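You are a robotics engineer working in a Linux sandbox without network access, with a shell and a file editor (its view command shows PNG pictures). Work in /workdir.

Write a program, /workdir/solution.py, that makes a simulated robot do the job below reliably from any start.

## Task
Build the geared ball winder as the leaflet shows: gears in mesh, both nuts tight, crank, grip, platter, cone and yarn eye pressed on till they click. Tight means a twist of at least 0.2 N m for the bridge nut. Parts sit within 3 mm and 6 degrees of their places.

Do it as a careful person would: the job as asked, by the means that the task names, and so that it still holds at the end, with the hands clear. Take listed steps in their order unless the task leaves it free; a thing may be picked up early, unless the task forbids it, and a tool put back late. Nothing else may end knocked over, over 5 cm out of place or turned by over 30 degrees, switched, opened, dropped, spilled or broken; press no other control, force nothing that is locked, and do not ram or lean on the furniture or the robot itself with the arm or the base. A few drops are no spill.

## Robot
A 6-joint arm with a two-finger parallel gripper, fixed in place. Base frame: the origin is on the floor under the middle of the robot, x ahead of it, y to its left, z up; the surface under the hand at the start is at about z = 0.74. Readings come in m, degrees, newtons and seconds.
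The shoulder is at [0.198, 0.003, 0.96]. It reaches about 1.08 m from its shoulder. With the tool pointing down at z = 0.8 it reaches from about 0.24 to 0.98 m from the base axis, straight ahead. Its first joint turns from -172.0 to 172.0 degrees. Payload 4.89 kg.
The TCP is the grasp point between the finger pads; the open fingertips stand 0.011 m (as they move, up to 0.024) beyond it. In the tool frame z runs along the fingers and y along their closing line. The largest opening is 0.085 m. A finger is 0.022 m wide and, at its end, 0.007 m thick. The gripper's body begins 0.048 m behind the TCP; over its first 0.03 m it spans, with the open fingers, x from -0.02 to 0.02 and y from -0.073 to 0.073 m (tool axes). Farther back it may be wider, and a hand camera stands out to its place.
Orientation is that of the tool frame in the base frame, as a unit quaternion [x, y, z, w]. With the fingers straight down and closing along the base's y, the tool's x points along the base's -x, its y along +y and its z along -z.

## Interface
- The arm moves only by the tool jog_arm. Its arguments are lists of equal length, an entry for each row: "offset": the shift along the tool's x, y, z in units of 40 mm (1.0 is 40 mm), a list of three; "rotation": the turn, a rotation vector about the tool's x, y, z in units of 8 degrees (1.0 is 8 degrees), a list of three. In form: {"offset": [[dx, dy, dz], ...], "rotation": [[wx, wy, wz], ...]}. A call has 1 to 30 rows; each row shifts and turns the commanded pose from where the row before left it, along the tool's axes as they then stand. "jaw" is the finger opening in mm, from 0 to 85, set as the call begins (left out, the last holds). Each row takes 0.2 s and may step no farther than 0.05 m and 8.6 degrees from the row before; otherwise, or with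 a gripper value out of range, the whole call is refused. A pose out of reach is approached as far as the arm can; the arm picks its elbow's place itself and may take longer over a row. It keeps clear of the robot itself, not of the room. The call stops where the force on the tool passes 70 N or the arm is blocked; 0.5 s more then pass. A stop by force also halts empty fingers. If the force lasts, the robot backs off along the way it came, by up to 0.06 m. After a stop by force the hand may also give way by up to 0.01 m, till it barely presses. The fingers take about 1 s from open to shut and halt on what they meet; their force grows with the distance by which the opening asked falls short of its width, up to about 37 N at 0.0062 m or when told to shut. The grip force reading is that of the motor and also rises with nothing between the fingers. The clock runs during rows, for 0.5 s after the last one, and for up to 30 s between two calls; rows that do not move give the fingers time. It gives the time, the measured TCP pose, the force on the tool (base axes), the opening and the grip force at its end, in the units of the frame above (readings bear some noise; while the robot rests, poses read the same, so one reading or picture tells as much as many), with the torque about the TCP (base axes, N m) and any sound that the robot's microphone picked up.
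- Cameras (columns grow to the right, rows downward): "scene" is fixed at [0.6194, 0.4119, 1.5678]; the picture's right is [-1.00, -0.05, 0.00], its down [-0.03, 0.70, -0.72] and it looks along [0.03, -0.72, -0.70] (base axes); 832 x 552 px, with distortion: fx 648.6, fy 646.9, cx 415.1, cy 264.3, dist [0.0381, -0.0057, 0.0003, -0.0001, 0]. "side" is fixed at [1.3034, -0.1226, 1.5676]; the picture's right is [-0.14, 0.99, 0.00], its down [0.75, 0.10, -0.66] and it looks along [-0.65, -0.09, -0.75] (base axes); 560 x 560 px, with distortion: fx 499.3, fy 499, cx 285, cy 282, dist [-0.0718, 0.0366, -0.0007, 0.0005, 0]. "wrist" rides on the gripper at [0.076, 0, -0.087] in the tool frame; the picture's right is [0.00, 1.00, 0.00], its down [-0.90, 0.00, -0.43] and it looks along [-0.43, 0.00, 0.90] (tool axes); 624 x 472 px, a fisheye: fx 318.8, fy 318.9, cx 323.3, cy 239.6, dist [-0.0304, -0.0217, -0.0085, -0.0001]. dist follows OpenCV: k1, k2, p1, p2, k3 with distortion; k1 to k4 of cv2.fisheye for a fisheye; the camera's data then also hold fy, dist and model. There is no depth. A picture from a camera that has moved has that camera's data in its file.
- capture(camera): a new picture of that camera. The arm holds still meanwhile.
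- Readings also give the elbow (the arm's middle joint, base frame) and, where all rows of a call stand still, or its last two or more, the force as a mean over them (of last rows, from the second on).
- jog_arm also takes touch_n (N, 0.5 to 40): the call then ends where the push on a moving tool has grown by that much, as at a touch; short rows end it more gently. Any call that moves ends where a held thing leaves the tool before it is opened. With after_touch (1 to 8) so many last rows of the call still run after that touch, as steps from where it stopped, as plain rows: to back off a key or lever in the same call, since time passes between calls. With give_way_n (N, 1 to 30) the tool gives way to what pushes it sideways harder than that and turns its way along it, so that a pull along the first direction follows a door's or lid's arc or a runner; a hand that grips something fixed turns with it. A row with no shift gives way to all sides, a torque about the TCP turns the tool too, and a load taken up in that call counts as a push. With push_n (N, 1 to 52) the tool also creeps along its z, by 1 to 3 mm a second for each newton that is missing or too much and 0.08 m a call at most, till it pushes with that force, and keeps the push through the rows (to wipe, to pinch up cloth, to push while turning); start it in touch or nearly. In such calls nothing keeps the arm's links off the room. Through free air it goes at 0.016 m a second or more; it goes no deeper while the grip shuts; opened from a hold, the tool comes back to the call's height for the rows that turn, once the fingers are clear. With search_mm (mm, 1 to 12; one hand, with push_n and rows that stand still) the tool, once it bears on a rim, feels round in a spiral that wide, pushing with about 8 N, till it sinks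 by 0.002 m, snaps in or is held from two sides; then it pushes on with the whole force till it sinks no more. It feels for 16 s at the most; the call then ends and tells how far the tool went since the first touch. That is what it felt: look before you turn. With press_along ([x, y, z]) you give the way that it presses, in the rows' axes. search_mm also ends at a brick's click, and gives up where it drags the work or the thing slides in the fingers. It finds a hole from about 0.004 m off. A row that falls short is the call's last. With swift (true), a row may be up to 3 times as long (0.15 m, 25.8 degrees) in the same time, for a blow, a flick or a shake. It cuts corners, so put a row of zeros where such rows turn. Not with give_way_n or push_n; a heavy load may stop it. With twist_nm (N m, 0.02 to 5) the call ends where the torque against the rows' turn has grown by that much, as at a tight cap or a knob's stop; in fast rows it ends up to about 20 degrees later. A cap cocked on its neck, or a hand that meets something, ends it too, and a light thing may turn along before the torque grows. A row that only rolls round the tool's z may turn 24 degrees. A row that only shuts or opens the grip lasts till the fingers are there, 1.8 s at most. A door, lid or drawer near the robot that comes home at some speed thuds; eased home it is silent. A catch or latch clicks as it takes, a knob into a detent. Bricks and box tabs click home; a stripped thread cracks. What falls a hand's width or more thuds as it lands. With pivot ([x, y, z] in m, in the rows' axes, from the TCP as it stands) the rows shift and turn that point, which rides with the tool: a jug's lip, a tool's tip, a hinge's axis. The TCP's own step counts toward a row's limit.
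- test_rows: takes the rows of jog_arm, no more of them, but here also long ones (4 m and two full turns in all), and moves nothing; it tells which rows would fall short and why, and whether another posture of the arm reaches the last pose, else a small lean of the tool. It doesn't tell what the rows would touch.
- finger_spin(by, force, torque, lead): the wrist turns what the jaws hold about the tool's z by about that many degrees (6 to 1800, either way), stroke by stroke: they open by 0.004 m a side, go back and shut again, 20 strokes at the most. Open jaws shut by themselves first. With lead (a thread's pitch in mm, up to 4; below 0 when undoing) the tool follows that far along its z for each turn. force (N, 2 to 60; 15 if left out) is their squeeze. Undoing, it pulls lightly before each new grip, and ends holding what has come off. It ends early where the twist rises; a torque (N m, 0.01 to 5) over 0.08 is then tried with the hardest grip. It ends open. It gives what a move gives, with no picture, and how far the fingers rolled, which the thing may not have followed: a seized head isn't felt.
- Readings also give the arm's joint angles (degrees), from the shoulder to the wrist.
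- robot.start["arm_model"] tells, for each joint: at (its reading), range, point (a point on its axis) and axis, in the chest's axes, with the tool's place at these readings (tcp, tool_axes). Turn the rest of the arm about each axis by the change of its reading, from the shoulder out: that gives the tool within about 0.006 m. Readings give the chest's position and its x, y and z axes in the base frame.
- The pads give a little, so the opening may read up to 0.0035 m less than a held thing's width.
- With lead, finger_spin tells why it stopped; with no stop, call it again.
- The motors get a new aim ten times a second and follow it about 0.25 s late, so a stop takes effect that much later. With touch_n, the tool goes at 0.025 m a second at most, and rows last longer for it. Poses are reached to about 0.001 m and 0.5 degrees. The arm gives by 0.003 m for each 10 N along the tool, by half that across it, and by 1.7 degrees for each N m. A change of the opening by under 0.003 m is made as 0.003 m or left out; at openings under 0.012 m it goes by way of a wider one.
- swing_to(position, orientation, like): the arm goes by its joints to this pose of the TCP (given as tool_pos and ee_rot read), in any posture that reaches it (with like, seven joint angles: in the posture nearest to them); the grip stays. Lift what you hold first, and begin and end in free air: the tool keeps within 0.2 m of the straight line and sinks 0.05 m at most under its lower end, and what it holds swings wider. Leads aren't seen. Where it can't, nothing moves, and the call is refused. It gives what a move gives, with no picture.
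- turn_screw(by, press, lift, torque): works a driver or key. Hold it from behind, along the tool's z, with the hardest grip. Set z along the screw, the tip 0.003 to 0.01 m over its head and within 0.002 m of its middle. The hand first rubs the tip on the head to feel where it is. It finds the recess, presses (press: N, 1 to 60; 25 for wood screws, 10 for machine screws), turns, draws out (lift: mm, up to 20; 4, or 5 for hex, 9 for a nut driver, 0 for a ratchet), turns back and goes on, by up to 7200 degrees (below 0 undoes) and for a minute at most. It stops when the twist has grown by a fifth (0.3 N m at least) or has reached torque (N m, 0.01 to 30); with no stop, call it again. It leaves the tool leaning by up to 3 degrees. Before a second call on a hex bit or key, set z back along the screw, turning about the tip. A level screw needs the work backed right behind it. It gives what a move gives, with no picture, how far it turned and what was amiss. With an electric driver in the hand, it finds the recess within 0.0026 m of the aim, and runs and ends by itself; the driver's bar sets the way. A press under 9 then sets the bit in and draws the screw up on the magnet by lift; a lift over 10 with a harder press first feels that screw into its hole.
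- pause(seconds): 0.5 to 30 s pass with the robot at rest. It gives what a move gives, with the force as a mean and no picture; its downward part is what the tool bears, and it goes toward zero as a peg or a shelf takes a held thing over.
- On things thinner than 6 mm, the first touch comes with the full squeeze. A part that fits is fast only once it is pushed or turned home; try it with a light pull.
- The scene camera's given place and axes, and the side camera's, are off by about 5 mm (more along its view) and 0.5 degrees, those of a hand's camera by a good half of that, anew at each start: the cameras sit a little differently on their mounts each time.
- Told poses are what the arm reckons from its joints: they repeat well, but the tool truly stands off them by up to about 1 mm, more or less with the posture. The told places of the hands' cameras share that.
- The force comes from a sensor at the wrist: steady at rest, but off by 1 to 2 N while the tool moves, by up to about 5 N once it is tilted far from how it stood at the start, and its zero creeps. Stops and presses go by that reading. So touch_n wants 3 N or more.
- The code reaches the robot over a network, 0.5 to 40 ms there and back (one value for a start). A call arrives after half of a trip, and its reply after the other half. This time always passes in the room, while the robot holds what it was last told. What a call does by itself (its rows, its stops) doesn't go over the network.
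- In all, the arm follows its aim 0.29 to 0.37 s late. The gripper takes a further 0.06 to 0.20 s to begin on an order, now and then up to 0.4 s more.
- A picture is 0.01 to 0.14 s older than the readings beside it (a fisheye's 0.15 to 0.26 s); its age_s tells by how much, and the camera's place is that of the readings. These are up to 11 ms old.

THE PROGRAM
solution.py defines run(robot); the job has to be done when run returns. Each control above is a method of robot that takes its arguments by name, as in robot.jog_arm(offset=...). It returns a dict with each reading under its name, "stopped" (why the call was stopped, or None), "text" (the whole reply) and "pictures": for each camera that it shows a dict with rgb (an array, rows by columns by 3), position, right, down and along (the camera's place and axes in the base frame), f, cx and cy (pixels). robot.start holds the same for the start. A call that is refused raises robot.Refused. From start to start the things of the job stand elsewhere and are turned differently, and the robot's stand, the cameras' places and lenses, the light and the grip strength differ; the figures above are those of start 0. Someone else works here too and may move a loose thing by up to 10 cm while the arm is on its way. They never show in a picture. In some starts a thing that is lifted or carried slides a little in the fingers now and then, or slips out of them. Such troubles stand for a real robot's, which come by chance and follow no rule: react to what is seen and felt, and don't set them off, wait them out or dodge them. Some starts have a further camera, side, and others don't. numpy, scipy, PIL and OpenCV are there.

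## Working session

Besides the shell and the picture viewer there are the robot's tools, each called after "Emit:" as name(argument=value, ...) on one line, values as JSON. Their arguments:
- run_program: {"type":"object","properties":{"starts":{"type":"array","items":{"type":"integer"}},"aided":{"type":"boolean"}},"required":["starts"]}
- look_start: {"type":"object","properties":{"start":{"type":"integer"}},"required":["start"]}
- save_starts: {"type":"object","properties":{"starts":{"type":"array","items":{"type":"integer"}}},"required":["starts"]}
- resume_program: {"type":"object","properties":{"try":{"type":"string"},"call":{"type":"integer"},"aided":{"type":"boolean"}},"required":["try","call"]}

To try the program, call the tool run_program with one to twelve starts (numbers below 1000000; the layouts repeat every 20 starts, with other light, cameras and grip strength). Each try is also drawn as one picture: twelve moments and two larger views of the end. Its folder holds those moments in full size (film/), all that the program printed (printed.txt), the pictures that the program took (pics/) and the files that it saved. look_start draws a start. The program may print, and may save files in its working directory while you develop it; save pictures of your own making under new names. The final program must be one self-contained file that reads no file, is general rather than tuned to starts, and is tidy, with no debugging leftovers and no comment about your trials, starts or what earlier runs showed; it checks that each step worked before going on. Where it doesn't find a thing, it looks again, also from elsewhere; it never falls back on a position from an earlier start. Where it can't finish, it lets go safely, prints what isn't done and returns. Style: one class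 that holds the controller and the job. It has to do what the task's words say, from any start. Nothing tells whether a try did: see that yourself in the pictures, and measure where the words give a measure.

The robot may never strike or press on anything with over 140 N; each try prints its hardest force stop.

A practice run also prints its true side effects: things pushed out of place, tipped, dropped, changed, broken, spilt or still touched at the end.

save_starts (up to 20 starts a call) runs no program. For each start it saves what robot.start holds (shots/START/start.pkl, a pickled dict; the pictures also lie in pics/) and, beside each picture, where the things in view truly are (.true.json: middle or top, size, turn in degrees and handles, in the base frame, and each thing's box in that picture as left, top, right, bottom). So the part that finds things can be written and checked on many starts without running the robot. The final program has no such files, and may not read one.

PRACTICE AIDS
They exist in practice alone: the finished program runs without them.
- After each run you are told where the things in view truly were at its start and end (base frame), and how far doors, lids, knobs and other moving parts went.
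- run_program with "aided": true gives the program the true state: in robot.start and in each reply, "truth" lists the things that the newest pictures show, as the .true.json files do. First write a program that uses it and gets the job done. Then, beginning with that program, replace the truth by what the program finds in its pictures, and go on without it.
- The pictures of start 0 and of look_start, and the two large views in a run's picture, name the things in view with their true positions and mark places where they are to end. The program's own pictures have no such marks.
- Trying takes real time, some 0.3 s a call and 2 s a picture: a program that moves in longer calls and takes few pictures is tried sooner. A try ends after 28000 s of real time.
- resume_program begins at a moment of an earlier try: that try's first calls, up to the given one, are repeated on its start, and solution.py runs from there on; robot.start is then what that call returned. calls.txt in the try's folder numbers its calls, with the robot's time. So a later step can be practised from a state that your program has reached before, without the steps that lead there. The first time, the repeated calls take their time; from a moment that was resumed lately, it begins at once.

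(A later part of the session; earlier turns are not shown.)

```bash
cd /workdir && cat src/e_find.py src/b_kit.py
```

```text
    # ------------------------------------------------------------ finding the parts

    def on_board(self, point):
        x, y, _ = carried(inverse(self.board), point)
        return abs(x) < 440 and -220 < y < 130

    def floor(self, point):
        """The height of the base, the pillar's stand, the mat or the table, whichever lies under the point."""
        if np.all(np.abs(carried(inverse(self.board), point) - PILLAR_STAND)[:2] < 8):
            return self.board[2, 3] + PILLAR_STAND[2]
        if np.all(np.abs(carried(inverse(self.base), point)[:2]) < (120, 72)):
            return self.base[2, 3]
        return self.board[2, 3] + (MAT if self.on_board(point) else TABLE)

    def looks(self, part, pose):
        """The (body, tint)s by which the part shows at this pose; first the one that tells its pose best."""
        if part.name != "pillar":
            return [(part.body, part.tint)]
        if pose[2, 2] < 0.9:
            return [(pillar_look(True), part.tint)]
        on_mat = self.floor(pose[:3, 3]) == self.board[2, 3] + MAT
        return [(body, TINTS["standing pillar"]) for body in [part.body] + [pillar_look(False)] * int(on_mat)]

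    def refit(self, views, part, guess, reaches=(6, 4, 3, 2, 2)):
        """Fits a loose part to the views, and takes it as standing level, and on the floor, if it nearly does."""
        body = self.looks(part, guess)[0][0]
        pose = fit_pose(views, body, guess, (4, 4, 3, 5, 5, 8), reaches=reaches)
        standing = angle_between(pose[:3, 2], Z) < 4
        if standing:
            upright = frame(pose[:3, 3], Z, pose[:3, 0])
            upright[:3, 3] += carried(pose, body.middle) - carried(upright, body.middle)
            pose = fit_pose(views, body, upright, (2, 2, 1, 0, 0, 4), reaches=(3, 2))
        lift = lowest(part.body, pose) - self.floor(carried(pose, body.middle))
        if abs(lift) < (4 if standing else 1.5):
            pose = fit_pose(views, body, shift(z=-lift) @ pose, (2, 2, 0, 0, 0, 2), reaches=(3, 2))
        return pose

    def has_room(self, part, pose):
        """Whether a loose part can lie at this pose: on its own pin, or else clear of its twin and of all fixed."""
        if length((pose - self.seat_of(part))[:2, 3]) < 3 and pose[2, 2] > 0.95:
            return True
        things = [(other.body, other.pose) for other in self.others(part) if other.placed or other.name == part.name]
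        centre = carried(pose, [part.body.centre])
        if any(piece_distances(body, carried(inverse(at), centre)).min() < 1.5 for body, at in things):
            return False
        things += [(self.base_body, self.base), (self.room["board"], self.board), (self.room["table"], self.board)]
        return all(distance_between(part.body, pose, *thing, 0.0) > -4.5 for thing in things)

    def best_fit(self, views, part, guesses):
        """The agreement and pose of the best of the fits from these guesses that keeps about their height."""
        best = 0.0, guesses[0]
        for guess in guesses:
            pose = self.refit(views, part, guess)
            rise = (carried(pose, part.body.middle) - carried(guess, part.body.middle))[2]
            if -10 < rise < 16 and self.has_room(part, pose):
                score = max(agreement(views, *look, pose) for look in self.looks(part, pose))
                unlikely = part.tipping > 60 and pose[2, 2] < 0.4
                best = max(best, (score * (0.85 if unlikely else 1), pose), key=first_of)
        return best

    def aloft(self, views, part, seed, rests):
        """Guesses at how a part lies that may have fallen on the winder, at any height and tipped in any way."""
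        guesses = []
        for view in views:
            for flat in tint_matches(view, part, rests, seed, self.floor(seed), 1):
                raised = along_sight(views, view, part, flat)
                guesses += tint_matches(view, part, rests, carried(raised, part.body.middle),
                                        lowest(part.body, raised), 3)
        return guesses + [tint_fit(views, part, guess) for guess in guesses]

    def rocked_fit(self, views, part, best):
        """Betters a middling (agreement, pose) by guesses turned from it, as a part lies on an edge or on others."""
        longest = np.ptp(part.body.corners, axis=0).argmax()
        for tips, rolls in ((12, 26), ()), ((7,), range(0, 360 if part.period > 30 else 1, 45)), ((4,), ()):
            score, pose = best
            if not 0.3 < score < 0.75:
                break
            centre = shift(*carried(pose, part.body.centre))
            about = inverse(centre) @ pose
            axes = [level(heading(pose[:3, 2] + 0.1 * pose[:3, 0]) + angle) for angle in (0, 90, 180, 270)]
            guesses = [centre @ turn(axis, tip) @ about for axis in axes for tip in tips]
            if part.toppled and len(views) > 1:
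                guesses += [tint_fit(views, part, centre @ turn(pose[:3, longest], roll) @ about) for roll in rolls]
            best = max(best, self.best_fit(views, part, guesses), key=first_of)
            if best[0] < SEEN - 0.1:
                break
        return best

    def spot_at(self, part, views, seed, rests):
        """A list of the part's best (agreement, pose) about the seed, lying in one of these ways; it may be empty."""
        near = best_views(views, seed, part.body.radius)
        guesses = [guess for view in near[:2]
                   for guess in tint_matches(view, part, rests, seed, self.floor(seed), 1 + min(3, len(rests)))]
        if not guesses:
            return []
        best = self.best_fit(near, part, guesses)
        at_winder = np.all(np.abs(carried(inverse(self.base), seed)[:2]) < np.add((130, 82), part.body.radius))
        if best[0] < 0.75 and at_winder and part.toppled and len(near) > 1:
            best = self.best_fit(near, part, [best[1]] + self.aloft(near[:2], part, seed, rests))
        return [self.rocked_fit(near, part, best)]

    def spot(self, part, views, centre, span):
        """Searches the views for the part within a span of the centre. Returns (agreement, pose)s, the best first."""
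        grid = carried(self.board, level_grid(*span, 3.0) + (*carried(inverse(self.board), centre)[:2], MAT + 12))
        known = [other for other in self.others(part) if other.name == part.name or not other.doubtful]
        taken = [(other.body, other.pose) for other in known] + [(self.room["leaflet"], self.board)]
        seeds = [seed for seed in tint_peaks(views, part.body, part.tint, grid, 20)
                 if all(piece_distances(body, carried(inverse(pose), [seed])).min() > 1 for body, pose in taken)]
        found = []
        if part.name == "pillar":
            for top in tint_peaks(views, pillar_look(False), TINTS["standing pillar"], grid + 67 * Z, 5):
                found.append(self.best_fit(best_views(views, top, 20), part, [shift(*top[:2], self.floor(top))]))
        for rests in [part.rests] if part.toppled else [part.rests[:1], part.rests[1:]]:
            for seed in seeds[:7]:
                found += self.spot_at(part, views, seed, rests)
                if found and found[-1][0] > 0.75:
                    break
            if any(score > SEEN for score, _ in found):
                break
        return sorted(found, key=first_of, reverse=True)

    def view_from(self, goal):
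        """A picture from this tool pose, or None if the hand cannot be brought there."""
        self.ready_jaw(85)
        route = self.clearance(self.movers(goal)) >= 15 and self.reachable(goal) and self.clear_route(goal)
        if not route:
            return None
        self.follow(route)
        return self.look()

    def views_of(self, targets, distance, slant=15.0):
        """A picture of each target that the camera can be brought to, from the board's front if possible."""
        views = []
        for target in targets:
            front = wrapped(heading(-self.board[:3, 1]) - heading(-target))
            ways = (front, slant), (0, slant), (0, 40), (-90, slant), (90, slant)
            views += itertools.islice(filter(None, (self.view_from(self.viewpoint(target, distance, *way))
                                                    for way in ways)), 1)
        return views

    def overview(self, wide=False):
        """Pictures of the board and the table about it; if wide, others that reach farther."""
        places = [(-130, -130), (-330, -130), (-340, 50), (-130, 40), (110, -130), (150, 40), (330, 50), (370, 215),
                  (500, 170), (500, 20), (490, -130), (320, -130)]
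        if wide:
            places = [(x, y) for row, y in enumerate((-260, -80, 100, 250))
                      for x in range(-480, 641, 160)[::(-1) ** row] if y < 130 or abs(x) > 300]
        return self.views_of(carried(self.board, [(x, y, MAT) for x, y in places]), 250, 25 if wide else 15)

    def survey(self):
        """Notes where all the parts lie. The pillar is first looked for in its stand, when its turn comes."""
        pillar = self.named["pillar"]
        pillar.pose, pillar.doubtful = self.board @ shift(*PILLAR_STAND), True
        views = self.overview()
        for part in sorted(self.parts, key=lambda part: -part.body.radius):
            if part is not pillar:
                found = self.spot(part, views, self.board[:3, 3], (640, 330))
                if found and found[0][0] > SEEN - 0.15:
                    score, part.pose = found[0]
                    part.doubtful = score < SEEN or angle_between(part.pose[:3, 2], Z) > 1

    def close_views(self, point, radius):
        """Two close pictures of a place, from different sides."""
        views, sides = [], []
        for distance, slant, side in itertools.product((175, 225), (25, 40, 10), (-45, 45, 0, -90, 90, -135, 135)):
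            if len(views) < 2 and all(abs(wrapped(side - other)) > 60 for other in sides):
                view = self.view_from(self.viewpoint(point, distance + radius / 2, side, slant))
                if view:
                    views.append(view)
                    sides.append(side)
        return views

    def confirm(self, part, guess):
        """Seeks a loose part at and about this pose in close views. Returns its agreement, its pose and the views."""
        middle, known, part.pose = carried(guess, part.body.middle), part.pose, guess
        try:
            views = [self.among_placed(view) for view in self.close_views(middle, part.body.radius)]
        finally:
            part.pose = known
        if not views:
            return 0.0, guess, views
        score, pose = self.best_fit(views, part, [guess])
        if score < 0.7 or part.toppled:
            score, pose = max([(score, pose)] + self.spot(part, views, middle, (130, 130)),
                              key=lambda fit: fit[0] - 0.1 * (length(carried(fit[1], part.body.middle) - middle) > 20))
        return score, pose, views

    def guesses_at(self, part):
        """Where a loose part may lie: where it last was, what looks like it about there, then all over the table."""
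        searches = [(self.overview, self.board[:3, 3], (640, 330)),
                    (lambda: self.overview(wide=True), self.board[:3, 3], (760, 400))]
        if part.pose is not None:
            yield part.pose
            last = carried(part.pose, part.body.middle)
            around_it = [last + 70 * level(angle) for angle in (0, 120, 240)]
            searches.insert(0, (lambda: self.views_of(around_it, 240), last, (200, 200)))
        for pictures, centre, span in searches:
            yield from (pose for score, pose in self.spot(part, pictures(), centre, span)[:3] if score > SEEN / 2)

    def locate(self, part, enough):
        """Notes where a loose part lies: the first place with enough agreement, or else the best of all."""
        best = 0.0, None, []
        for guess in self.guesses_at(part):
            best = max(best, self.confirm(part, guess), key=first_of)
            if best[0] > enough:
                break
        if best[0] < SEEN:
            part.pose = None
            raise LookupError(f"the {part.name} was not found")
        _, part.pose, self.close_ups = best
        part.doubtful = part.toppled = False

# ---------------------------------------------------------------- the hand and the kit

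CAMERA = shift(76, 0, -87) @ turn(Y, -25.5)
MAT, TABLE = -21.0, -29.0                      # heights from the top of the winder's base
LARGE_PIN, MIDDLE_PIN, SMALL_PIN = (-59.8, 0), (9.85, 0), (52.45, 0)
STUDS = (9.85, 56), (9.85, -56)
PILLAR_HOLE = 103, -54
PILLAR_STAND = 400, 65, MAT + 2
CRANK_PIN = 52, 0
CONE_LEAN = shift(z=21.4) @ turn(Y, 11)
WASHER = 1.8
SLACK = {"loose": 2.0, "press": 3.0, "thread": 7.5}     # how far over its seat a part may stop that is not fast yet
SEEN, SURE = 0.5, 0.68                         # the agreements from which a part counts as seen, and as beyond doubt

# Each part's colour as logarithms against the mat's: its hue (red and blue against green) in the shade and in glare,
# how far the hue may stray, and its brightness.
TINTS = {
    "large gear": ((1.65, 0.05), (0.85, 0.2), 0.15, 0.1),
    "small gear": ((-0.25, 0.85), (0.12, 0.58), 0.12, 0.15),
    "middle gear": ((0.6, -1.9), (0.45, -0.35), 0.13, 0.43),
    "spacer": ((0.31, 0.2), (0.24, 0.24), 0.08, 0.93),
    "bridge": ((0.31, 0.2), (0.24, 0.24), 0.09, 1.0),
    "nut": ((0.25, 0.15), (0.35, 0.25), 0.11, -0.3),
    "platter": ((-0.35, 0.13), (-0.08, 0.14), 0.07, 0.33),
    "crank": ((0.25, 0.29), (0.3, 0.27), 0.08, 0.25),
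    "cone": ((0.33, 0.2), (0.26, 0.25), 0.08, 1.07),
    "grip": ((0.7, -0.32), (0.6, -0.17), 0.055, 0.5),
    "pillar": ((0.28, 0.19), (0.27, 0.23), 0.07, 0.65),
    "standing pillar": ((0.5, -0.1), (0.26, 0.25), 0.09, 0.25),
    "eye": ((1.2, -0.65), (0.88, -0.02), 0.15, 0.27),
    "base": ((0.35, 0.14), (0.34, 0.11), 0.03, 0.8),
    "mat or table": ((0, 0), (0.5, -0.07), 0.08, 0.3),
}


def tip_reach(gap):
    """How far the fingertips stand beyond the TCP at this opening."""
    return np.sqrt(57.5 ** 2 - (gap / 2 - 5.5) ** 2) - 32.8


@lru_cache(maxsize=None)
def hand_solid(gap, camera=True):
    tip, side = tip_reach(gap), gap / 2
    finger = [block((-11, 11), (side, side + 7.5), (tip - 38, tip)),
              np.vstack([block((-8, 8), (side + 7, side + 10), (tip - 14,)),
                         block((-9, 9), (side + 1, side + 16), (tip - 38, tip - 50))]),
              np.vstack([block((-19.5, 19.5), (side + 2, side + 27), (tip - 41, tip - 50)),
                         block((-19.5, 19.5), (8, min(73, side + 52)), (-62, -88))])]
    body = [block((-20, 20), (-40, 40), (-48, -80)), lathe((40, -76), (40, -200), sides=12),
            block((-58, -30), (-17, 17), (-72, -118))]
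    if camera:
        body += [block((30, 85), (-10, 10), (-100, -125)), carried(CAMERA, block((-15, 15), (-15, 15), (-32, 2)))]
    return solid(finger + [carried(turn(Z, 180), piece) for piece in finger] + body, spacing=6)


def pinch(body, tips):
    """What the pads meet on a body, with the middle of the fingertips at this pose in its frame: the width, its
    middle, and how far inside their edges the pads touch (0 unless they touch opposite each other)."""
    x, y, z = carried(inverse(tips), body.points).T
    inside = np.minimum(11 - np.abs(x), -z)
    x, y, inside = x[inside > -1.5], y[inside > -1.5], inside[inside > -1.5]
    if not len(y):
        return 0.0, 0.0, 0.0
    one, other, width = y < y.min() + 0.5, y > y.max() - 0.5, np.ptp(y)
    opposite = max(x[one].min() - x[other].max(), x[other].min() - x[one].max()) < 0.08 * width
    return width, y.min() + width / 2, opposite * min(inside[one].max(), inside[other].max())


def base_solid():
    pieces = [block((-120, 120), (-72, 72), (MAT + 2, 0))]
    for place, height in (LARGE_PIN, 32), (MIDDLE_PIN, 22.5), (SMALL_PIN, 32):
        pieces += [peg(10.1, 0, WASHER, at=place), peg(4, WASHER, height, 1, at=place)]
    pieces += [lathe((3, 0), (3, 36), (1.8, 39), at=place) for place in STUDS]
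    return solid(pieces, [(*PILLAR_HOLE, 0, 6.25, 1)], spacing=2)


def leaflet_corners(margin):
    """The corners of the leaflet's face and of its stand's back, about where they are in the base's frame; farther
    out by the margin."""
    side = 205 + margin
    return np.array([(x, y, z) for foot, top in ((157 - margin, 311 - margin), (340 + margin, 340 + margin))
                     for x, y, z in ((-side, foot, TABLE), (side, foot, TABLE), (side, top, 237), (-side, top, 237))])


def surroundings():
    """The kit board, the table, the pillar's stand and the room that the leaflet may take, in the base's frame."""
    return {"board": solid([block((-440, 440), (-220, 130), (TABLE - 40, MAT))], spacing=40),
            "table": solid([block((-900, 900), (-400, 600), (TABLE - 40, TABLE))], spacing=400),
            "stand": solid([block((-16, 16), (-16, 16), (0, 16)) + PILLAR_STAND], spacing=3),
            "leaflet": solid([leaflet_corners(50) + (0, 20, 0)], spacing=20)}


def gear_pieces(teeth):
    pitch = 1.5 * teeth
    tooth = np.vstack([block((pitch + r,), (-w, w), (0, 12)) for r, w in ((-4.1, 2.05), (0, 1.85), (2.3, 0.8))])
    return [lathe((pitch - 3.6, 0), (pitch - 3.6, 12), sides=60)] + around(tooth, teeth)


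def nut_solid():
    flutes = [carried(turn(Z, a), lathe((13.7, 5), (13.7, 16), sides=6)) for a in (0, 30)]
    holes = (0, 0, 16, 3.1, 1), (0, 0, 0, 3.1, -1)
    return solid([lathe((12.8, 5), (12.8, 16), sides=24), *flutes, peg(7, 0, 5)], holes)


def crank_solid():
    arm = np.vstack([block((0,), (-8.5, 8.5), (0, 10)), peg(8.5, 0, 10, at=CRANK_PIN)])
    return solid([peg(15, 0, 16, 1.7), arm, peg(3.9, 10, 26, 1, at=CRANK_PIN)], [(0, 0, 0, 8.2, -1)])


def cone_solid():
    return solid([peg(23, 0, 24.3, 3), carried(CONE_LEAN, lathe((20.1, 0), (16.6, 55.2))),
                  carried(CONE_LEAN, lathe((16.6, 55.2), (17.6, 60.2), (15.2, 63.8)))], [(0, 0, 0, 13.3, -1)])


def eye_solid():
    link = np.vstack([carried(turn(Y, a) @ shift(7.9), lathe((2.05, 0), sides=12)) for a in (0, 22.5)])
    ring = [carried(shift(z=24.1) @ turn(Y, 22.5 * k), link) for k in range(16)]
    return solid([peg(9, 0, 14.2)] + ring, [(0, 0, 0, 4.2, -1)])


@lru_cache(maxsize=None)
def pillar_look(lying):
    """What shows of the steel pillar, whose sides mirror the mat: a slimmer bar if it lies, else only its head."""
    return solid([peg(5, 0, 75), peg(3.3, 75, 85, 0.7)] if lying else [peg(6, 73, 75), peg(4, 75, 85, 1)])


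def kit_solids():
    bore = [(0, 0, 0, 4.4, -1)]
    bridge_holes = [(0, y, z, r, side) for y, r in ((-56, 3.4), (0, 4.5), (56, 3.4)) for z, side in ((0, -1), (8, 1))]
    return {
        "large gear": solid(gear_pieces(30) + [peg(13, 12, 26), peg(8, 26, 36, 0.7)], bore),
        "small gear": solid(gear_pieces(12) + [peg(11, 12, 26), peg(6.5, 26, 36, 0.7)], bore),
        "middle gear": solid(gear_pieces(16), bore + [(0, 0, 12, 4.4, 1)]),
        "spacer": solid([peg(8.75, 0, 14.6)], [(0, 0, 0, 3.3, -1), (0, 0, 14.6, 3.3, 1)]),
        "bridge": solid([block((-27, 27), (-69, 69), (0, 8))], bridge_holes),
        "nut": nut_solid(),
        "platter": solid([lathe((40, 0), (40, 5), sides=60), peg(13, 5, 21, 0.7)], [(0, 0, 0, 6.7, -1)]),
        "crank": crank_solid(),
        "cone": cone_solid(),
        "grip": solid([lathe((9.5, 0), (13.1, 28), (11, 35), (6, 38))], [(0, 0, 0, 4.2, -1)]),
        "pillar": solid([peg(6, 0, 75), peg(4, 75, 85, 1)]),
        "eye": eye_solid(),
    }
```

```bash
cd /workdir && cat src/c_see.py
```

```text
# ---------------------------------------------------------------- finding parts

def resting_turns(body, period, reversible):
    """The ways in which a body can lie on a flat top: upright first, then toppled or overturned."""
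    tilts, turns = np.arange(0, 181), [np.eye(4)]
    for roll in range(0, int(period) if period > 30 else 1, 45):
        x, _, z = carried(turn(Z, roll), body.corners - body.middle).T
        height = (np.outer(np.sin(np.radians(tilts)), x) - np.outer(np.cos(np.radians(tilts)), z)).max(axis=1)
        for tilt in tilts[60:91 if reversible else 180]:
            if height[tilt] == height[tilt - 12:tilt + 13].min() and (tilt < 160 or roll == 0):
                turns.append(turn(Y, tilt) @ turn(Z, roll))
    return turns if reversible else turns + [turn(Y, 180)]


def kit_parts():
    """The loose parts, in the leaflet's order.

    period: the turn after which the part looks the same (0 if it is round)
    seat, lead, joint: its place on the base, how far it slides down to there, and what holds it
    width, tips: what the fingers close on from above, and where their tips then are
    headings: the ways that the tool's x may point in that grasp
    rounds: the middle, axis and width of round stretches, by which it is taken when that grasp cannot be had
    flats: the same for pairs of faces, with the axis through both
    """
    bodies = kit_solids()

    def part(name, period, seat, lead, joint, width, tips, headings=range(0, 360, 15), rounds=None, flats=()):
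        body = bodies[name]
        foot = body.corners[body.corners[:, 2] < 0.1]
        return Record(name=name, body=body, tint=TINTS[name], period=period, seat=seat, lead=lead, joint=joint,
                      width=width, tips=np.array(tips, float), headings=headings, flats=flats,
                      rounds=[(np.add(tips[0], 5 * Z), Z, width)] if rounds is None else rounds,
                      rests=resting_turns(body, period, name in ("middle gear", "spacer", "bridge")),
                      tipping=heading((body.middle[2], foot[:, 1].max())), toppled=name in ("cone", "grip", "eye"),
                      pose=None, doubtful=False, fast=joint == "loose", placed=False)

    def rim(radius, thickness):
        return [(point, Z, thickness) for point in lathe((radius, thickness / 2), sides=8)]

    crank_seat = shift(*LARGE_PIN, WASHER + 26) @ turn(Z, 180)
    return [
        part("large gear", 12, shift(*LARGE_PIN, WASHER), 30, "loose", 26, [(0, 0, 14)], flats=rim(36, 12)),
        part("small gear", 30, shift(*SMALL_PIN, WASHER), 30, "loose", 22, [(0, 0, 14)], flats=[(18 * Z, Z, 36)]),
        part("middle gear", 22.5, shift(*MIDDLE_PIN, WASHER) @ turn(Z, 11.25), 21, "loose", 52, [(0, 0, 2.5)],
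             np.arange(11.25, 360, 22.5), flats=rim(15, 12)),
        *(part("spacer", 0, shift(*stud), 39, "loose", 18, [(0, 0, 4)], flats=[(7 * Z, Z, 15)]) for stud in STUDS),
        part("bridge", 180, shift(*MIDDLE_PIN, 14.6), 24, "loose", 54, [(0, y, 1.2) for y in (-29, 29, -45, 45)],
             (90, 270), [], [((0, y, 4), X, 54) for y in (-45, 0, 45)]
             + [(point, Z, 8) for point in block((-17, 17), (-55, 0, 55), (4,))]),
        *(part("nut", 30, shift(*stud, 22.6), 17, "thread", 27, [(0, 0, 5)], range(0, 360, 30), flats=[(8 * Z, Z, 16)])
          for stud in STUDS),
        part("platter", 0, shift(*SMALL_PIN, WASHER + 26), 10, "press", 26, [(0, 0, 7)], flats=rim(30, 5)),
        part("crank", 360, crank_seat, 10, "press", 30, [(0, 0, 3)], (0, 180, 20, 160, 200, 340),
             flats=[((36, 0, 6), Y, 17), ((23, 0, 5), X, 76), (8 * Z, Z, 16), ((32, 0, 5), Z, 10)]),
        part("cone", 360, shift(*SMALL_PIN, WASHER + 31), 16, "press", 37, [(9.6, 0, 60)], (0, 180),
             [(carried(CONE_LEAN, 22 * Z), CONE_LEAN[:3, 2], 40), (13 * Z, Z, 46)]),
        part("grip", 0, crank_seat @ shift(*CRANK_PIN, 10), 16, "press", 26, [(0, 0, 17)],
             rounds=[(24 * Z, Z, 26)], flats=[(19 * Z, Z, 38)]),
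        part("pillar", 0, shift(*PILLAR_HOLE, -16), 16, "loose", 12, [(0, 0, 45)],
             rounds=[(height * Z, Z, 12) for height in (50, 65)]),
        part("eye", 180, shift(*PILLAR_HOLE, 59), 10, "press", 18, [(0, 0, 3)], (35, 145, 215, 325),
             [(10 * Z, Z, 18)], [(17 * Z, Z, 34)]),
    ]


def tint_picture(view, mat):
    """Gives the view its tints against the mat's colour, which it returns; the given one serves if it shows none."""
    logs = np.log(cv2.GaussianBlur(view.rgb, (0, 0), 0.8) + 6)
    red, green, blue = np.moveaxis(logs, 2, 0)
    on_mat = (green > red + 0.1) & (red > blue - 0.05) & (green > 3.3)
    if on_mat.mean() > 0.03:
        mat = np.median(logs[on_mat], axis=0)
    red, green, blue = np.moveaxis(logs - np.float32(mat), 2, 0)
    view.tints = np.dstack([red - green, blue - green, (red + green + blue) / 3])
    return mat


def likeness(tints, tint):
    """How well picture tints agree with a part's, from 0 to 1."""
    deep, pale, spread, brightness = tint
    way, off = np.float32(pale) - np.float32(deep), tints[..., :2] - np.float32(deep)
    off = off - way * np.clip(off @ way / (way @ way), 0, 1)[..., None]
    return np.exp(-0.5 * (np.sum(off * off, axis=-1) / spread ** 2 + ((tints[..., 2] - brightness) / 0.45) ** 2))


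def face_mask(view, corners):
    """The pixels that a flat face with these corners covers."""
    rim = np.vstack([np.linspace(a, b, 30) for a, b in zip(corners, np.roll(corners, 1, axis=0))])
    return cv2.fillPoly(np.zeros(view.rgb.shape[:2], np.uint8), [np.int32(project(view, rim))], 1) > 0


def blank_out(view, base, leaflet):
    """Gives the bare base and the leaflet's face the mat's tint in the view, so that white parts stand out."""
    top, foot = (face_mask(view, carried(base, [(-121, -73, z), (121, -73, z), (121, 73, z), (-121, 73, z)]))
                 for z in (0, MAT))
    view.tints[(top | foot) & (likeness(view.tints, TINTS["base"]) > 0.12) | face_mask(view, leaflet)] = 0


def patch_around(view, point, radius, cells=48):
    """A square patch of the picture that holds a ball about the point."""
    half = 1.15 * radius * view.focal[0] / max(length(point - view.pose[:3, 3]), 1.5 * radius)
    corner, scale = project(view, point) - half, 2 * half / (cells - 1)
    return Record(corner=corner, scale=scale, cells=cells,
                  pixels=corner + scale * np.dstack(np.mgrid[:cells, :cells][::-1]))


def silhouette(view, body, pose, patch):
    mask = np.zeros((patch.cells, patch.cells), np.uint8)
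    cells = np.int32((project(view, carried(pose, body.corners)) - patch.corner) / patch.scale * 8)
    for piece in np.split(cells, np.cumsum([len(piece) for piece in body.pieces[:-1]])):
        cv2.fillConvexPoly(mask, cv2.convexHull(piece), 1, cv2.LINE_8, 3)
    return mask


def contrast_weights(mask):
    """Weights that take the mean just outside a silhouette from the mean inside it."""
    ring = cv2.dilate(mask, np.ones((5, 5), np.uint8)) - mask
    return np.float32(mask / max(1, mask.sum()) - ring / max(1, ring.sum()))


def tint_contrast(views, part, pose):
    """How much better the views show the part's tint inside its silhouette than about it."""
    total = 0.0
    for view in views:
        patch = patch_around(view, carried(pose, part.body.middle), part.body.radius + 3)
        weights = contrast_weights(silhouette(view, part.body, pose, patch))
        total += np.sum(weights * likeness(sample(view.tints, patch.pixels), part.tint))
    return total


def along_sight(views, view, part, pose):
    """The pose moved along the view's line of sight to where all the views show the part's tint best."""
    sight = view.pose[:3, 3] - carried(pose, part.body.middle)
    return max((shift(*sight * rise / sight[2]) @ pose for rise in range(-20, 85, 4)),
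               key=lambda moved: tint_contrast(views, part, moved))


def tint_fit(views, part, pose):
    """Shifts and tips the pose in ever finer steps till its silhouettes best cover the part's tint."""
    best, ways = tint_contrast(views, part, pose), np.diag([4, 4, 4, 14, 14, 14])
    for size in 1.0, 0.5, 0.25:
        for _ in range(6):
            middle = shift(*carried(pose, part.body.middle))
            tries = [nudged(middle, size * step) @ inverse(middle) @ pose for step in (*ways, *-ways)]
            score, better = max(((tint_contrast(views, part, other), other) for other in tries), key=first_of)
            if score <= best:
                break
            best, pose = score, better
    return pose


def agreement(views, body, tint, pose):
    """How well the pictures bear out the body at this pose, from 0 to 1: by its contour, by its tint within that,
    by the want of its tint about it, and by how much of it they show."""
    within, about, area, kernel = [], [], 0, np.ones((5, 5), np.uint8)
    for view in views:
        patch = patch_around(view, carried(pose, body.middle), 1.15 * body.radius)
        shown = in_picture(view, patch.pixels) & (silhouette(view, *view.covers[0], patch) == 0)
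        mask, tinted = silhouette(view, body, pose, patch), likeness(sample(view.tints, patch.pixels), tint)
        within += list(tinted[shown & (mask > 0)])
        about += list(tinted[shown & (cv2.dilate(mask, kernel, iterations=2) > cv2.dilate(mask, kernel))])
        area += mask.sum() / len(views)
    if min(len(within), len(about)) < 25:
        return 0.0
    shares = np.minimum(1.0, [np.mean(within) / 0.5, 1.25 - np.mean(about), len(within) / area / 0.7])
    return edge_support(views, body, pose) * shares.prod()


def open_sight(view, points, radius=0.0):
    """How well the wrist camera sees these points: 0 outside its picture or down where the fingers show."""
    local = carried(inverse(view.pose), points)
    pixels, distance = to_pixels(view, local), np.linalg.norm(local, axis=-1)
    clear = (pixels[..., 1] - view.centre[1]) / view.focal[1] + 0.7 * radius / distance < 0.2
    return (in_picture(view, pixels, 15) & clear) * (local[..., 2] / distance * 250 / distance) ** 2


def best_views(views, point, radius):
    """The view that shows a ball about the point best, and up to two more that show it well."""
    ranked = sorted(views, key=lambda view: -open_sight(view, point, radius) - open_sight(view, point) / 2)
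    return ranked[:1] + [view for view in ranked[1:3] if open_sight(view, point) > 0.3]


def tint_peaks(views, body, tint, grid, count):
    """The points of a level grid about which the views show a patch of this tint and of the body's size."""
    spacing = length(grid[0, 1] - grid[0, 0])
    total, weight = 0, 0.05
    for view in views:
        sight = open_sight(view, grid)
        total = total + sight * likeness(sample(view.tints, project(view, grid)), tint)
        weight = weight + sight
    spread = np.sort(np.ptp(body.corners, axis=0))[1] / spacing / 3.5
    tinted = np.float32(total / weight)
    score = cv2.GaussianBlur(tinted, (0, 0), spread) - 0.8 * cv2.GaussianBlur(tinted, (0, 0), 2.5 * spread)
    peaks = np.argwhere((score == cv2.dilate(score, np.ones((2 * int(2 * spread) + 1,) * 2))) & (score > 0.06))
    return [grid[tuple(peak)] for peak in sorted(peaks, key=lambda peak: -score[tuple(peak)])[:count]]


def tint_matches(view, part, rests, seed, floor, count):
    """Resting poses near the seed whose silhouettes best match the part's tint there, the best upright among them."""
    body, found = part.body, []
    patch, wide = patch_around(view, seed, body.radius + 6), patch_around(view, seed, (body.radius + 6) * 79 / 47, 80)
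    tinted = likeness(sample(view.tints, wide.pixels), part.tint)
    slopes = np.column_stack([project(view, seed + axis) - project(view, seed) for axis in (X, Y)])
    for rest in rests:
        period = max(part.period, 1) if abs(rest[2, 2]) > 0.999 else 360
        for angle in np.arange(0, period, np.clip(400 / body.radius, 3, 15)):
            pose = turn(Z, angle) @ rest
            pose[:3, 3] = *(seed - carried(pose, body.middle))[:2], floor - lowest(body, pose)
            weights = contrast_weights(silhouette(view, body, pose, patch))
            _, best, _, place = cv2.minMaxLoc(cv2.matchTemplate(tinted, weights, cv2.TM_CCORR))
            found.append((best, shift(*np.linalg.solve(slopes, np.subtract(place, 16) * patch.scale)) @ pose))
    found.sort(key=first_of, reverse=True)
    chosen = []
    for score, pose in found[:1] + [match for match in found if match[1][2, 2] > 0.999][:1] + found:
        if score > 0.1 and len(chosen) < count and all(turned_from(part, pose, other) > 40 for other in chosen):
            chosen.append(pose)
    return chosen


def turned_from(part, pose, other):
    """The angle between two poses of a part, as far as its shape shows it."""
    step = inverse(other) @ pose
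    twist = heading([step[0, 0] + step[1, 1], step[1, 0] - step[0, 1]])
    return max(angle_between(step[:3, 2], Z), abs(wrapped(twist, part.period)) if part.period else 0)
```

```bash
cd /workdir && cat src/d_arm.py
```

```text
# ---------------------------------------------------------------- the controller and the job

class WinderBuilder:
    """Drives the arm and builds the winder step by step as the leaflet shows."""

    def __init__(self, robot):
        self.robot = robot
        self.arm = robot.start["arm_model"]
        self.chest = frame(np.multiply(robot.start["chest position"], 1000), robot.start["chest axes"][2],
                           robot.start["chest axes"][0])
        self.tare = np.zeros(3)                         # what the force reads in free air
        self.clicks = 0                                 # how many the microphone has picked up
        self.read(robot.start)
        self.aim, self.aim_readings = self.tool, 1      # the commanded pose, and how many readings bear it out
        self.camera = inverse(self.tool) @ make_view(robot.start["pictures"]["wrist"]).pose
        self.mount = np.eye(4)                          # how the wrist camera sits off that told place on the hand
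        self.base = None                                # the winder's base as it stands now
        self.board = None                               # the base as it first stood, for all that lies about it
        self.base_body, self.room = base_solid(), surroundings()
        self.leaflet = leaflet_corners(0)[:4]           # the corners of its face, in the board's frame
        self.parts = kit_parts()
        self.named = {part.name: part for part in self.parts}
        self.held, self.grasp = None, None              # a grasp is the tool's pose in the part's frame and a width
        self.close_ups = []                             # the newest close views of a loose part
        self.in_vain = []                               # tool poses at which taking a part has just failed
        self.mat_colour = np.log([60, 75, 55])

    # ------------------------------------------------------------ readings and rows

    def read(self, reply):
        self.reply = reply
        self.tool = shift(*np.multiply(reply["tool_pos"], 1000))
        self.tool[:3, :3] = Rotation.from_quat(reply["ee_rot"]).as_matrix()
        self.force = np.array(reply.get("mean force", reply["contact_force"]), float) - self.tare
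        self.gap = 1000 * reply["finger_gap"]
        self.joints = np.array(reply["joint angles"], float)
        self.clicks += "snap" in str(reply.get("heard"))

    def call(self, control, **arguments):
        try:
            self.read(control(**arguments))
        except self.robot.Refused as refusal:
            raise RuntimeError(f"a move was refused ({refusal})") from refusal

    def lose_aim(self):
        """Reckons the commanded pose anew from the measured one and the give of the arm."""
        load = self.tool[:3, :3].T @ self.force * (length(self.force) > 2.5)
        self.aim, self.aim_readings = self.tool @ shift(*-load * (0.15, 0.15, 0.32)), 0

    def rows_to(self, poses):
        steps = np.array([difference(a, b) for a, b in zip([self.aim] + poses, poses)]).round(5)
        return {"offset": (steps[:, :3] / 40).tolist(), "rotation": (steps[:, 3:] / 8).tolist()}

    def jog(self, poses, **options):
        """Runs one row for each pose. Returns why the arm stopped early, or None."""
        for first in range(0, len(poses), 30):
            chunk = poses[first:first + 30]
            self.call(self.robot.jog_arm, **self.rows_to(chunk), **options)
            if any(reading.startswith("out of reach") for reading in self.reply):
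                self.lose_aim()
                raise RuntimeError("the arm does not reach there")
            if self.reply["stopped"] or "push_n" in options:
                self.lose_aim()
                return self.reply["stopped"]
            self.aim = chunk[-1]
        return None

    @staticmethod
    def line(start, goal, step=40.0, swing=7.5):
        way = difference(start, goal)
        count = int(max(1, np.ceil(length(way[:3]) / step), np.ceil(length(way[3:]) / swing)))
        return [nudged(start, way * k / count) for k in range(1, count + 1)]

    def move(self, goal, step=40.0, **options):
        return self.jog(self.line(self.aim, goal, step), **options)

    def wait(self, rows=2, **options):
        return self.jog([self.aim] * rows, **options)

    def set_jaw(self, gap):
        self.wait(3 + int(abs(gap - self.gap) / 15), jaw=float(np.clip(gap, 0, 85)))

    def settle(self):
        """Lets the arm come to rest in free air, and renews the force's zero and the reckoned commanded pose."""
        self.wait(1)
        self.tare, self.force = self.tare + self.force, np.zeros(3)
        self.aim_readings += 1
        error = difference(self.aim, self.tool)
        gain = 1.0 if length(error[:3]) > 2.5 else np.maximum(1 / self.aim_readings, (0.4, 0.4, 0.6, 0.4, 0.4, 0.4))
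        self.aim = nudged(self.aim, gain * error)

    def look(self):
        """A picture of the wrist camera, taken at rest."""
        self.settle()
        view = make_view(self.robot.capture(camera="wrist")["pictures"]["wrist"])
        view.told = self.tool @ self.camera
        view.pose = view.told @ self.mount
        view.covers = [(hand_solid(round(self.gap), False), self.tool)]
        self.mat_colour = tint_picture(view, self.mat_colour)
        blank_out(view, self.base, carried(self.board, self.leaflet))
        return view

    # ------------------------------------------------------------ kinematics and travel

    def linkage(self, joints):
        """The joints' points and axes and the tool's pose at these joint angles."""
        pose, points, axes = self.chest, [], []
        for point, axis, angle in zip(np.multiply(self.arm["point"], 1000), self.arm["axis"], joints - self.arm["at"]):
            points.append(carried(pose, point))
            axes.append(pose[:3, :3] @ axis)
            pose = pose @ shift(*point) @ turn(axis, angle) @ shift(*-point)
        tool = frame(np.multiply(self.arm["tcp"], 1000), self.arm["tool_axes"][2], self.arm["tool_axes"][0])
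        return np.array(points), np.array(axes), pose @ tool

    def posture(self, goal, margin=6.0):
        """Joint angles that reach the pose in the arm's starting posture, or None."""
        joints = np.array(self.arm["at"], float)
        joints[0] += wrapped(heading(goal[:3, 3]) - heading(self.arm["tcp"]))
        for _ in range(30):
            points, axes, tool = self.linkage(joints)
            facing = inverse(tool) @ goal
            joints[-1] += heading([facing[0, 0] + facing[1, 1], facing[1, 0] - facing[0, 1]])
            tool = self.linkage(joints)[2]
            error = difference(tool, goal)
            if length(error) < 0.1:
                joints[-1] = wrapped(joints[-1])
                low, high = np.array(self.arm["range"]).T
                fits = (low == high) | ((joints > low + margin) & (joints < high - margin))
                return joints if fits.all() else None
            slopes = np.vstack([np.cross(axes, tool[:3, 3] - points).T * np.pi / 180, axes.T])
            step = np.linalg.lstsq(slopes, (error.reshape(2, 3) @ tool[:3, :3].T).ravel(), rcond=1e-3)[0]
            joints += step * min(1.0, 20 / np.abs(step).max())
        return None

    def others(self, part):
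        """The other parts whose poses are known."""
        return [other for other in self.parts if other is not part and other.pose is not None]

    def clearance(self, movers, without=None, far=15.0):
        """The least distance from the movers, given as (body, pose), to all else that is known."""
        things = [(self.base_body, self.base)] + [(body, self.board) for body in self.room.values()]
        things += [(part.body, part.pose) for part in self.others(self.held) if part is not without]
        for thing, mover in itertools.product(things, movers):
            far = distance_between(*mover, *thing, far)
        return far

    def passable(self, route):
        """Whether the robot's own check lets the arm follow a route."""
        return "would fall short" not in self.robot.test_rows(**self.rows_to(route[::-len(route) // 12][::-1]))

    def reachable(self, goal):
        """Whether the arm reaches the pose with its wrist and forearm clear of the room and of itself."""
        joints = self.posture(goal)
        if joints is None:
            return False
        points = carried(inverse(self.board), self.linkage(joints)[0][3:])
        links = np.vstack([np.linspace(a, b, 6) for a, b in zip(points, points[1:])][:2])
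        if any(piece_distances(body, links).min() < 68 for body in self.room.values()):
            return False
        if angle_between(goal[:3, 2], -Z) < 20:
            return True
        route = self.route(goal, goal[2, 3] + 60)
        return route is not None and self.passable(route)

    def held_pose(self, tool=None):
        return (self.tool if tool is None else tool) @ inverse(self.grasp.tool)

    def movers(self, tool):
        return [(hand_solid(round(self.gap)), tool)] + ([(self.held.body, self.held_pose(tool))] if self.held else [])

    def route(self, goal, height):
        """Up to the height, across with the wrist turning as its joints allow, and down to the goal."""
        start, end = (shift(z=max(0, height - pose[2, 3])) @ pose for pose in (self.aim, goal))
        first, last = self.posture(start, -20), self.posture(end, 0)
        if first is None or last is None:
            return None
        first[-1] = self.joints[-1] + wrapped(first[-1] - self.joints[-1])
        count = int(max(length(end[:3, 3] - start[:3, 3]) / 20, np.abs(last - first)[-3:].sum() / 7)) + 1
        across = [self.linkage(joints)[2] for joints in np.linspace(first, last, count + 1)[1:-1]]
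        for pose, place in zip(across, np.linspace(start[:3, 3], end[:3, 3], count + 1)[1:]):
            pose[:3, 3] = place
        return self.line(self.aim, start, 20) + across + [end] + self.line(end, goal, 20)

    def clear_route(self, goal, above=32.0):
        """The lowest route to the pose that keeps clear of everything known, and so far above the base's top on a
        longer way; or None."""
        needed = min(self.clearance(self.movers(pose), far=13.0) for pose in (self.aim, goal)) - 1
        height = min(self.aim[2, 3], goal[2, 3])
        if length((goal - self.aim)[:2, 3]) > 40:
            hang = max(pose[2, 3] - lowest(*mover) for pose in (self.aim, goal) for mover in self.movers(pose))
            height = max(height, self.base[2, 3] + above + hang)
        routes = (self.route(goal, height + rise) for rise in (0, 15, 30, 50, 75, 100, 130, 170, 220))
        tight = []
        for route in filter(None, routes):
            room = min(self.clearance(self.movers(pose), far=13.0) for pose in route)
            if room >= needed and self.passable(route):
                return route
            if min(needed, 1.0) <= room < needed:
                tight.append((room, route))
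        return next((route for _, route in sorted(tight, key=first_of, reverse=True) if self.passable(route)), None)

    def rise_clear(self, movers_at, room):
        """Goes straight up till the movers, given for each pose of the tool, have this much room about them."""
        rises = [shift(z=height) @ self.aim for height in range(0, 130, 10)]
        goal = next((up for up in rises if self.clearance(movers_at(up)) > room), rises[-1])
        if goal is not rises[0]:
            self.move(goal, 10)

    def ready_jaw(self, gap):
        """Sets the empty fingers to this opening, at a height where they meet nothing on their way to it."""
        if abs(gap - self.gap) > 1.5:
            hands = [hand_solid(round(between)) for between in np.linspace(self.gap, gap, 6)]
            self.rise_clear(lambda tool: [(hand, tool) for hand in hands], 6)
            self.set_jaw(gap)

    def travel(self, goal):
        """Goes to the pose by a clear route."""
        self.follow(self.clear_route(goal))

    def follow(self, route):
        """Runs along the route; slowly with a part in the hand, so that it would not be flung if it slipped. Backs
        off at the end if the part has come to bear on something."""
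        if route is None:
            raise RuntimeError("no clear way leads there")
        rows, stride = [self.aim], 12 if self.held else 42
        for pose, following in zip(route, route[1:] + [None]):
            step = None if following is None else difference(rows[-1], following)
            if step is None or length(step[:3]) > stride or length(step[3:]) > 8:
                rows += self.line(rows[-1], pose, stride + 3, 8.4)
        stopped = self.jog(rows[1:])
        if stopped:
            raise RuntimeError(f"the arm was stopped on its way ({stopped})")
        if self.held and self.force[2] > 7:
            self.move(shift(z=8 + self.force[2] / 2) @ self.aim, 10)

    def viewpoint(self, target, distance, side=0.0, slant=25.5):
        """The tool pose from which the camera sees the target, from the robot's side turned by side degrees."""
        toward = level(heading(-target) + side)
        tool = frame((0, 0, 0), -Z, toward) @ turn(Y, 25.5 - slant)
        return shift(*target - carried(tool @ CAMERA, (25, 0, distance))) @ tool

    # ------------------------------------------------------------ finding the base

    def base_candidates(self, views):
        """Places and headings at which a plate of the base's size interrupts the green mat."""
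        grid = level_grid(700, 1100, 4.0) + (500, 0, 762)
        green, seen = 0, 0.01
        for view in views:
            pixels = project(view, grid)
            red, level_green, blue = np.moveaxis(sample(cv2.blur(view.rgb, (3, 3)), pixels), 2, 0)
            inside = in_picture(view, pixels)
            green = green + inside * np.clip((level_green - np.maximum(red, blue)) / (level_green + 10) / 0.12, 0, 1)
            seen = seen + inside
        green = np.float32(green / seen)
        found = []
        for angle in range(0, 180, 3):
            x, y = np.abs(np.moveaxis(np.dstack(np.mgrid[-180:181:4, -180:181:4][::-1]) @ turn(Z, angle)[:2, :2], 2, 0))
            plate = (x < 120) & (y < 72)
            rim = (x < 146) & (y < 98) & ~plate
            score = cv2.filter2D(green, -1, np.float32(rim / rim.sum() - 2 * plate / plate.sum()))
            best = np.unravel_index(score.argmax(), score.shape)
            found.append((score[best], shift(*grid[best][:2], 768) @ turn(Z, angle)))
        return max(found, key=first_of)

    def sight_base(self):
        """Fits the base to a view from high over where it is thought to be. Returns the view, if it shows the base."""
        self.travel(self.viewpoint(self.base[:3, 3], 300, slant=10))
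        view = self.look()
        centre = self.base_candidates([view])[1]
        poses = [fit_pose([view], self.base_body, centre @ turn(Z, angle), (6, 6, 5, 0, 0, 3),
                          reaches=(12, 8, 6, 4, 3, 2)) for angle in (0, 180)]
        support, pose = max(((edge_support([view], self.base_body, pose), pose) for pose in poses), key=first_of)
        if support < SEEN:
            return None
        self.move_base(pose)
        return view

    def move_base(self, pose):
        """Notes a new pose of the base, and of all that is built on it."""
        for part in self.parts:
            if part.placed:
                part.pose = pose @ inverse(self.base) @ part.pose
        self.base = pose

    def find_base(self):
        views = [make_view(picture) for name, picture in self.robot.start["pictures"].items() if name != "wrist"]
        for attempt in range(4):
            score, self.base = self.base_candidates(views)
            if self.base[:3, 1] @ self.base[:3, 3] < 0:
                self.base = self.base @ turn(Z, 180)
            self.board = self.base
            view = self.sight_base() if score > 0.25 else None
            if view:
                self.board = self.base
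                return view
            self.move(shift(z=max(0, 1120 - self.aim[2, 3])) @ self.aim)
            self.move(turn(Z, (-1) ** attempt * 20 * (attempt + 1)) @ self.aim)
            views = [make_view(self.robot.capture(camera="scene")["pictures"]["scene"]), self.look()]
        raise RuntimeError("the winder's base was not found")

    def feel_base(self):
        """The height of the base's top, by a light touch of the fingertips."""
        above = frame(carried(self.base, (-85, -40, tip_reach(20) + 12)), -Z, -self.base[:3, 1])
        self.ready_jaw(20)
        self.travel(above)
        touched = self.move(shift(z=-26) @ above, 1.5, touch_n=4)
        height = self.tool[2, 3] - tip_reach(self.gap)
        self.move(above, jaw=85)
        if not touched:
            raise RuntimeError("the base's top was not felt where it is seen")
        return height

    def fit_mount(self, views, height=None):
        """Fits the wrist camera's true seat and the base's pose to the views, keeping to the height if it is known."""
        total, start = np.r_[difference(np.eye(4), self.mount), np.zeros(6)], self.base.copy()
        if height is not None:
            total[8], start[2, 3] = start[2, 3] - height, height
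        for reach in (10, 8, 6, 4, 3) if height is None else (4, 3, 2, 2):
            rows = []
            for view in views:
                view.pose = nudged(view.told, total[:6])
                match = match_edges(view, self.base_body, nudged(start, total[6:]), reach, 600)
                if match:
                    def seen(step):
                        return inverse(nudged(view.told, (total + step)[:6])) @ nudged(start, (total + step)[6:])
                    rows.append((*edge_rows(view, match, seen, 12), match.weight))
            spread = [3, 3, 4, 0.4, 0.4, 0.4, 9, 9, 9 if height is None else 0.005, 0.002, 0.002, 3]
            total += robust_step(rows, reach / 4, -total, spread)
        self.mount, self.base = nudged(np.eye(4), total[:6]), nudged(start, total[6:])

    def find_leaflet(self):
        """Narrows the room that is left for the leaflet to where a picture shows its face."""
        centre = carried(self.board, (0, 215, 70))
        front = wrapped(heading(-self.board[:3, 1]) - heading(-centre))
        views = [self.view_from(self.viewpoint(centre, 360, front, 45))]
        if views[0] is None:
            return
        face = solid([np.vstack([self.leaflet, self.leaflet + (0, 1, 0)])], spacing=4)
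        guesses = [self.board @ shift(x, y) for x in range(-45, 46, 15) for y in range(-24, 25, 12)]
        poses = [fit_pose(views, face, guess, (9, 9, 0, 0, 0, 1.5), reaches=(8, 5, 3, 2)) for guess in guesses]
        support, pose = max(((edge_support(views, face, pose), pose) for pose in poses), key=first_of)
        if support > SEEN:
            corners = carried(inverse(self.board) @ pose, leaflet_corners(5))
            self.leaflet, self.room["leaflet"] = corners[:4], solid([corners], spacing=20)

    def calibrate(self):
        """Finds the base, and from several views of it how the wrist camera truly sits."""
        views = [self.find_base()]
        for side, slant in (-80, 30), (0, 50), (80, 30), (130, 15), (0, 0):
            goal = self.viewpoint(self.base[:3, 3], 210, side, slant)
            if self.reachable(goal):
                self.travel(goal)
                views.append(self.look())
        self.fit_mount(views)
        self.fit_mount(views, self.feel_base())
        self.board = self.base
        self.find_leaflet()
```

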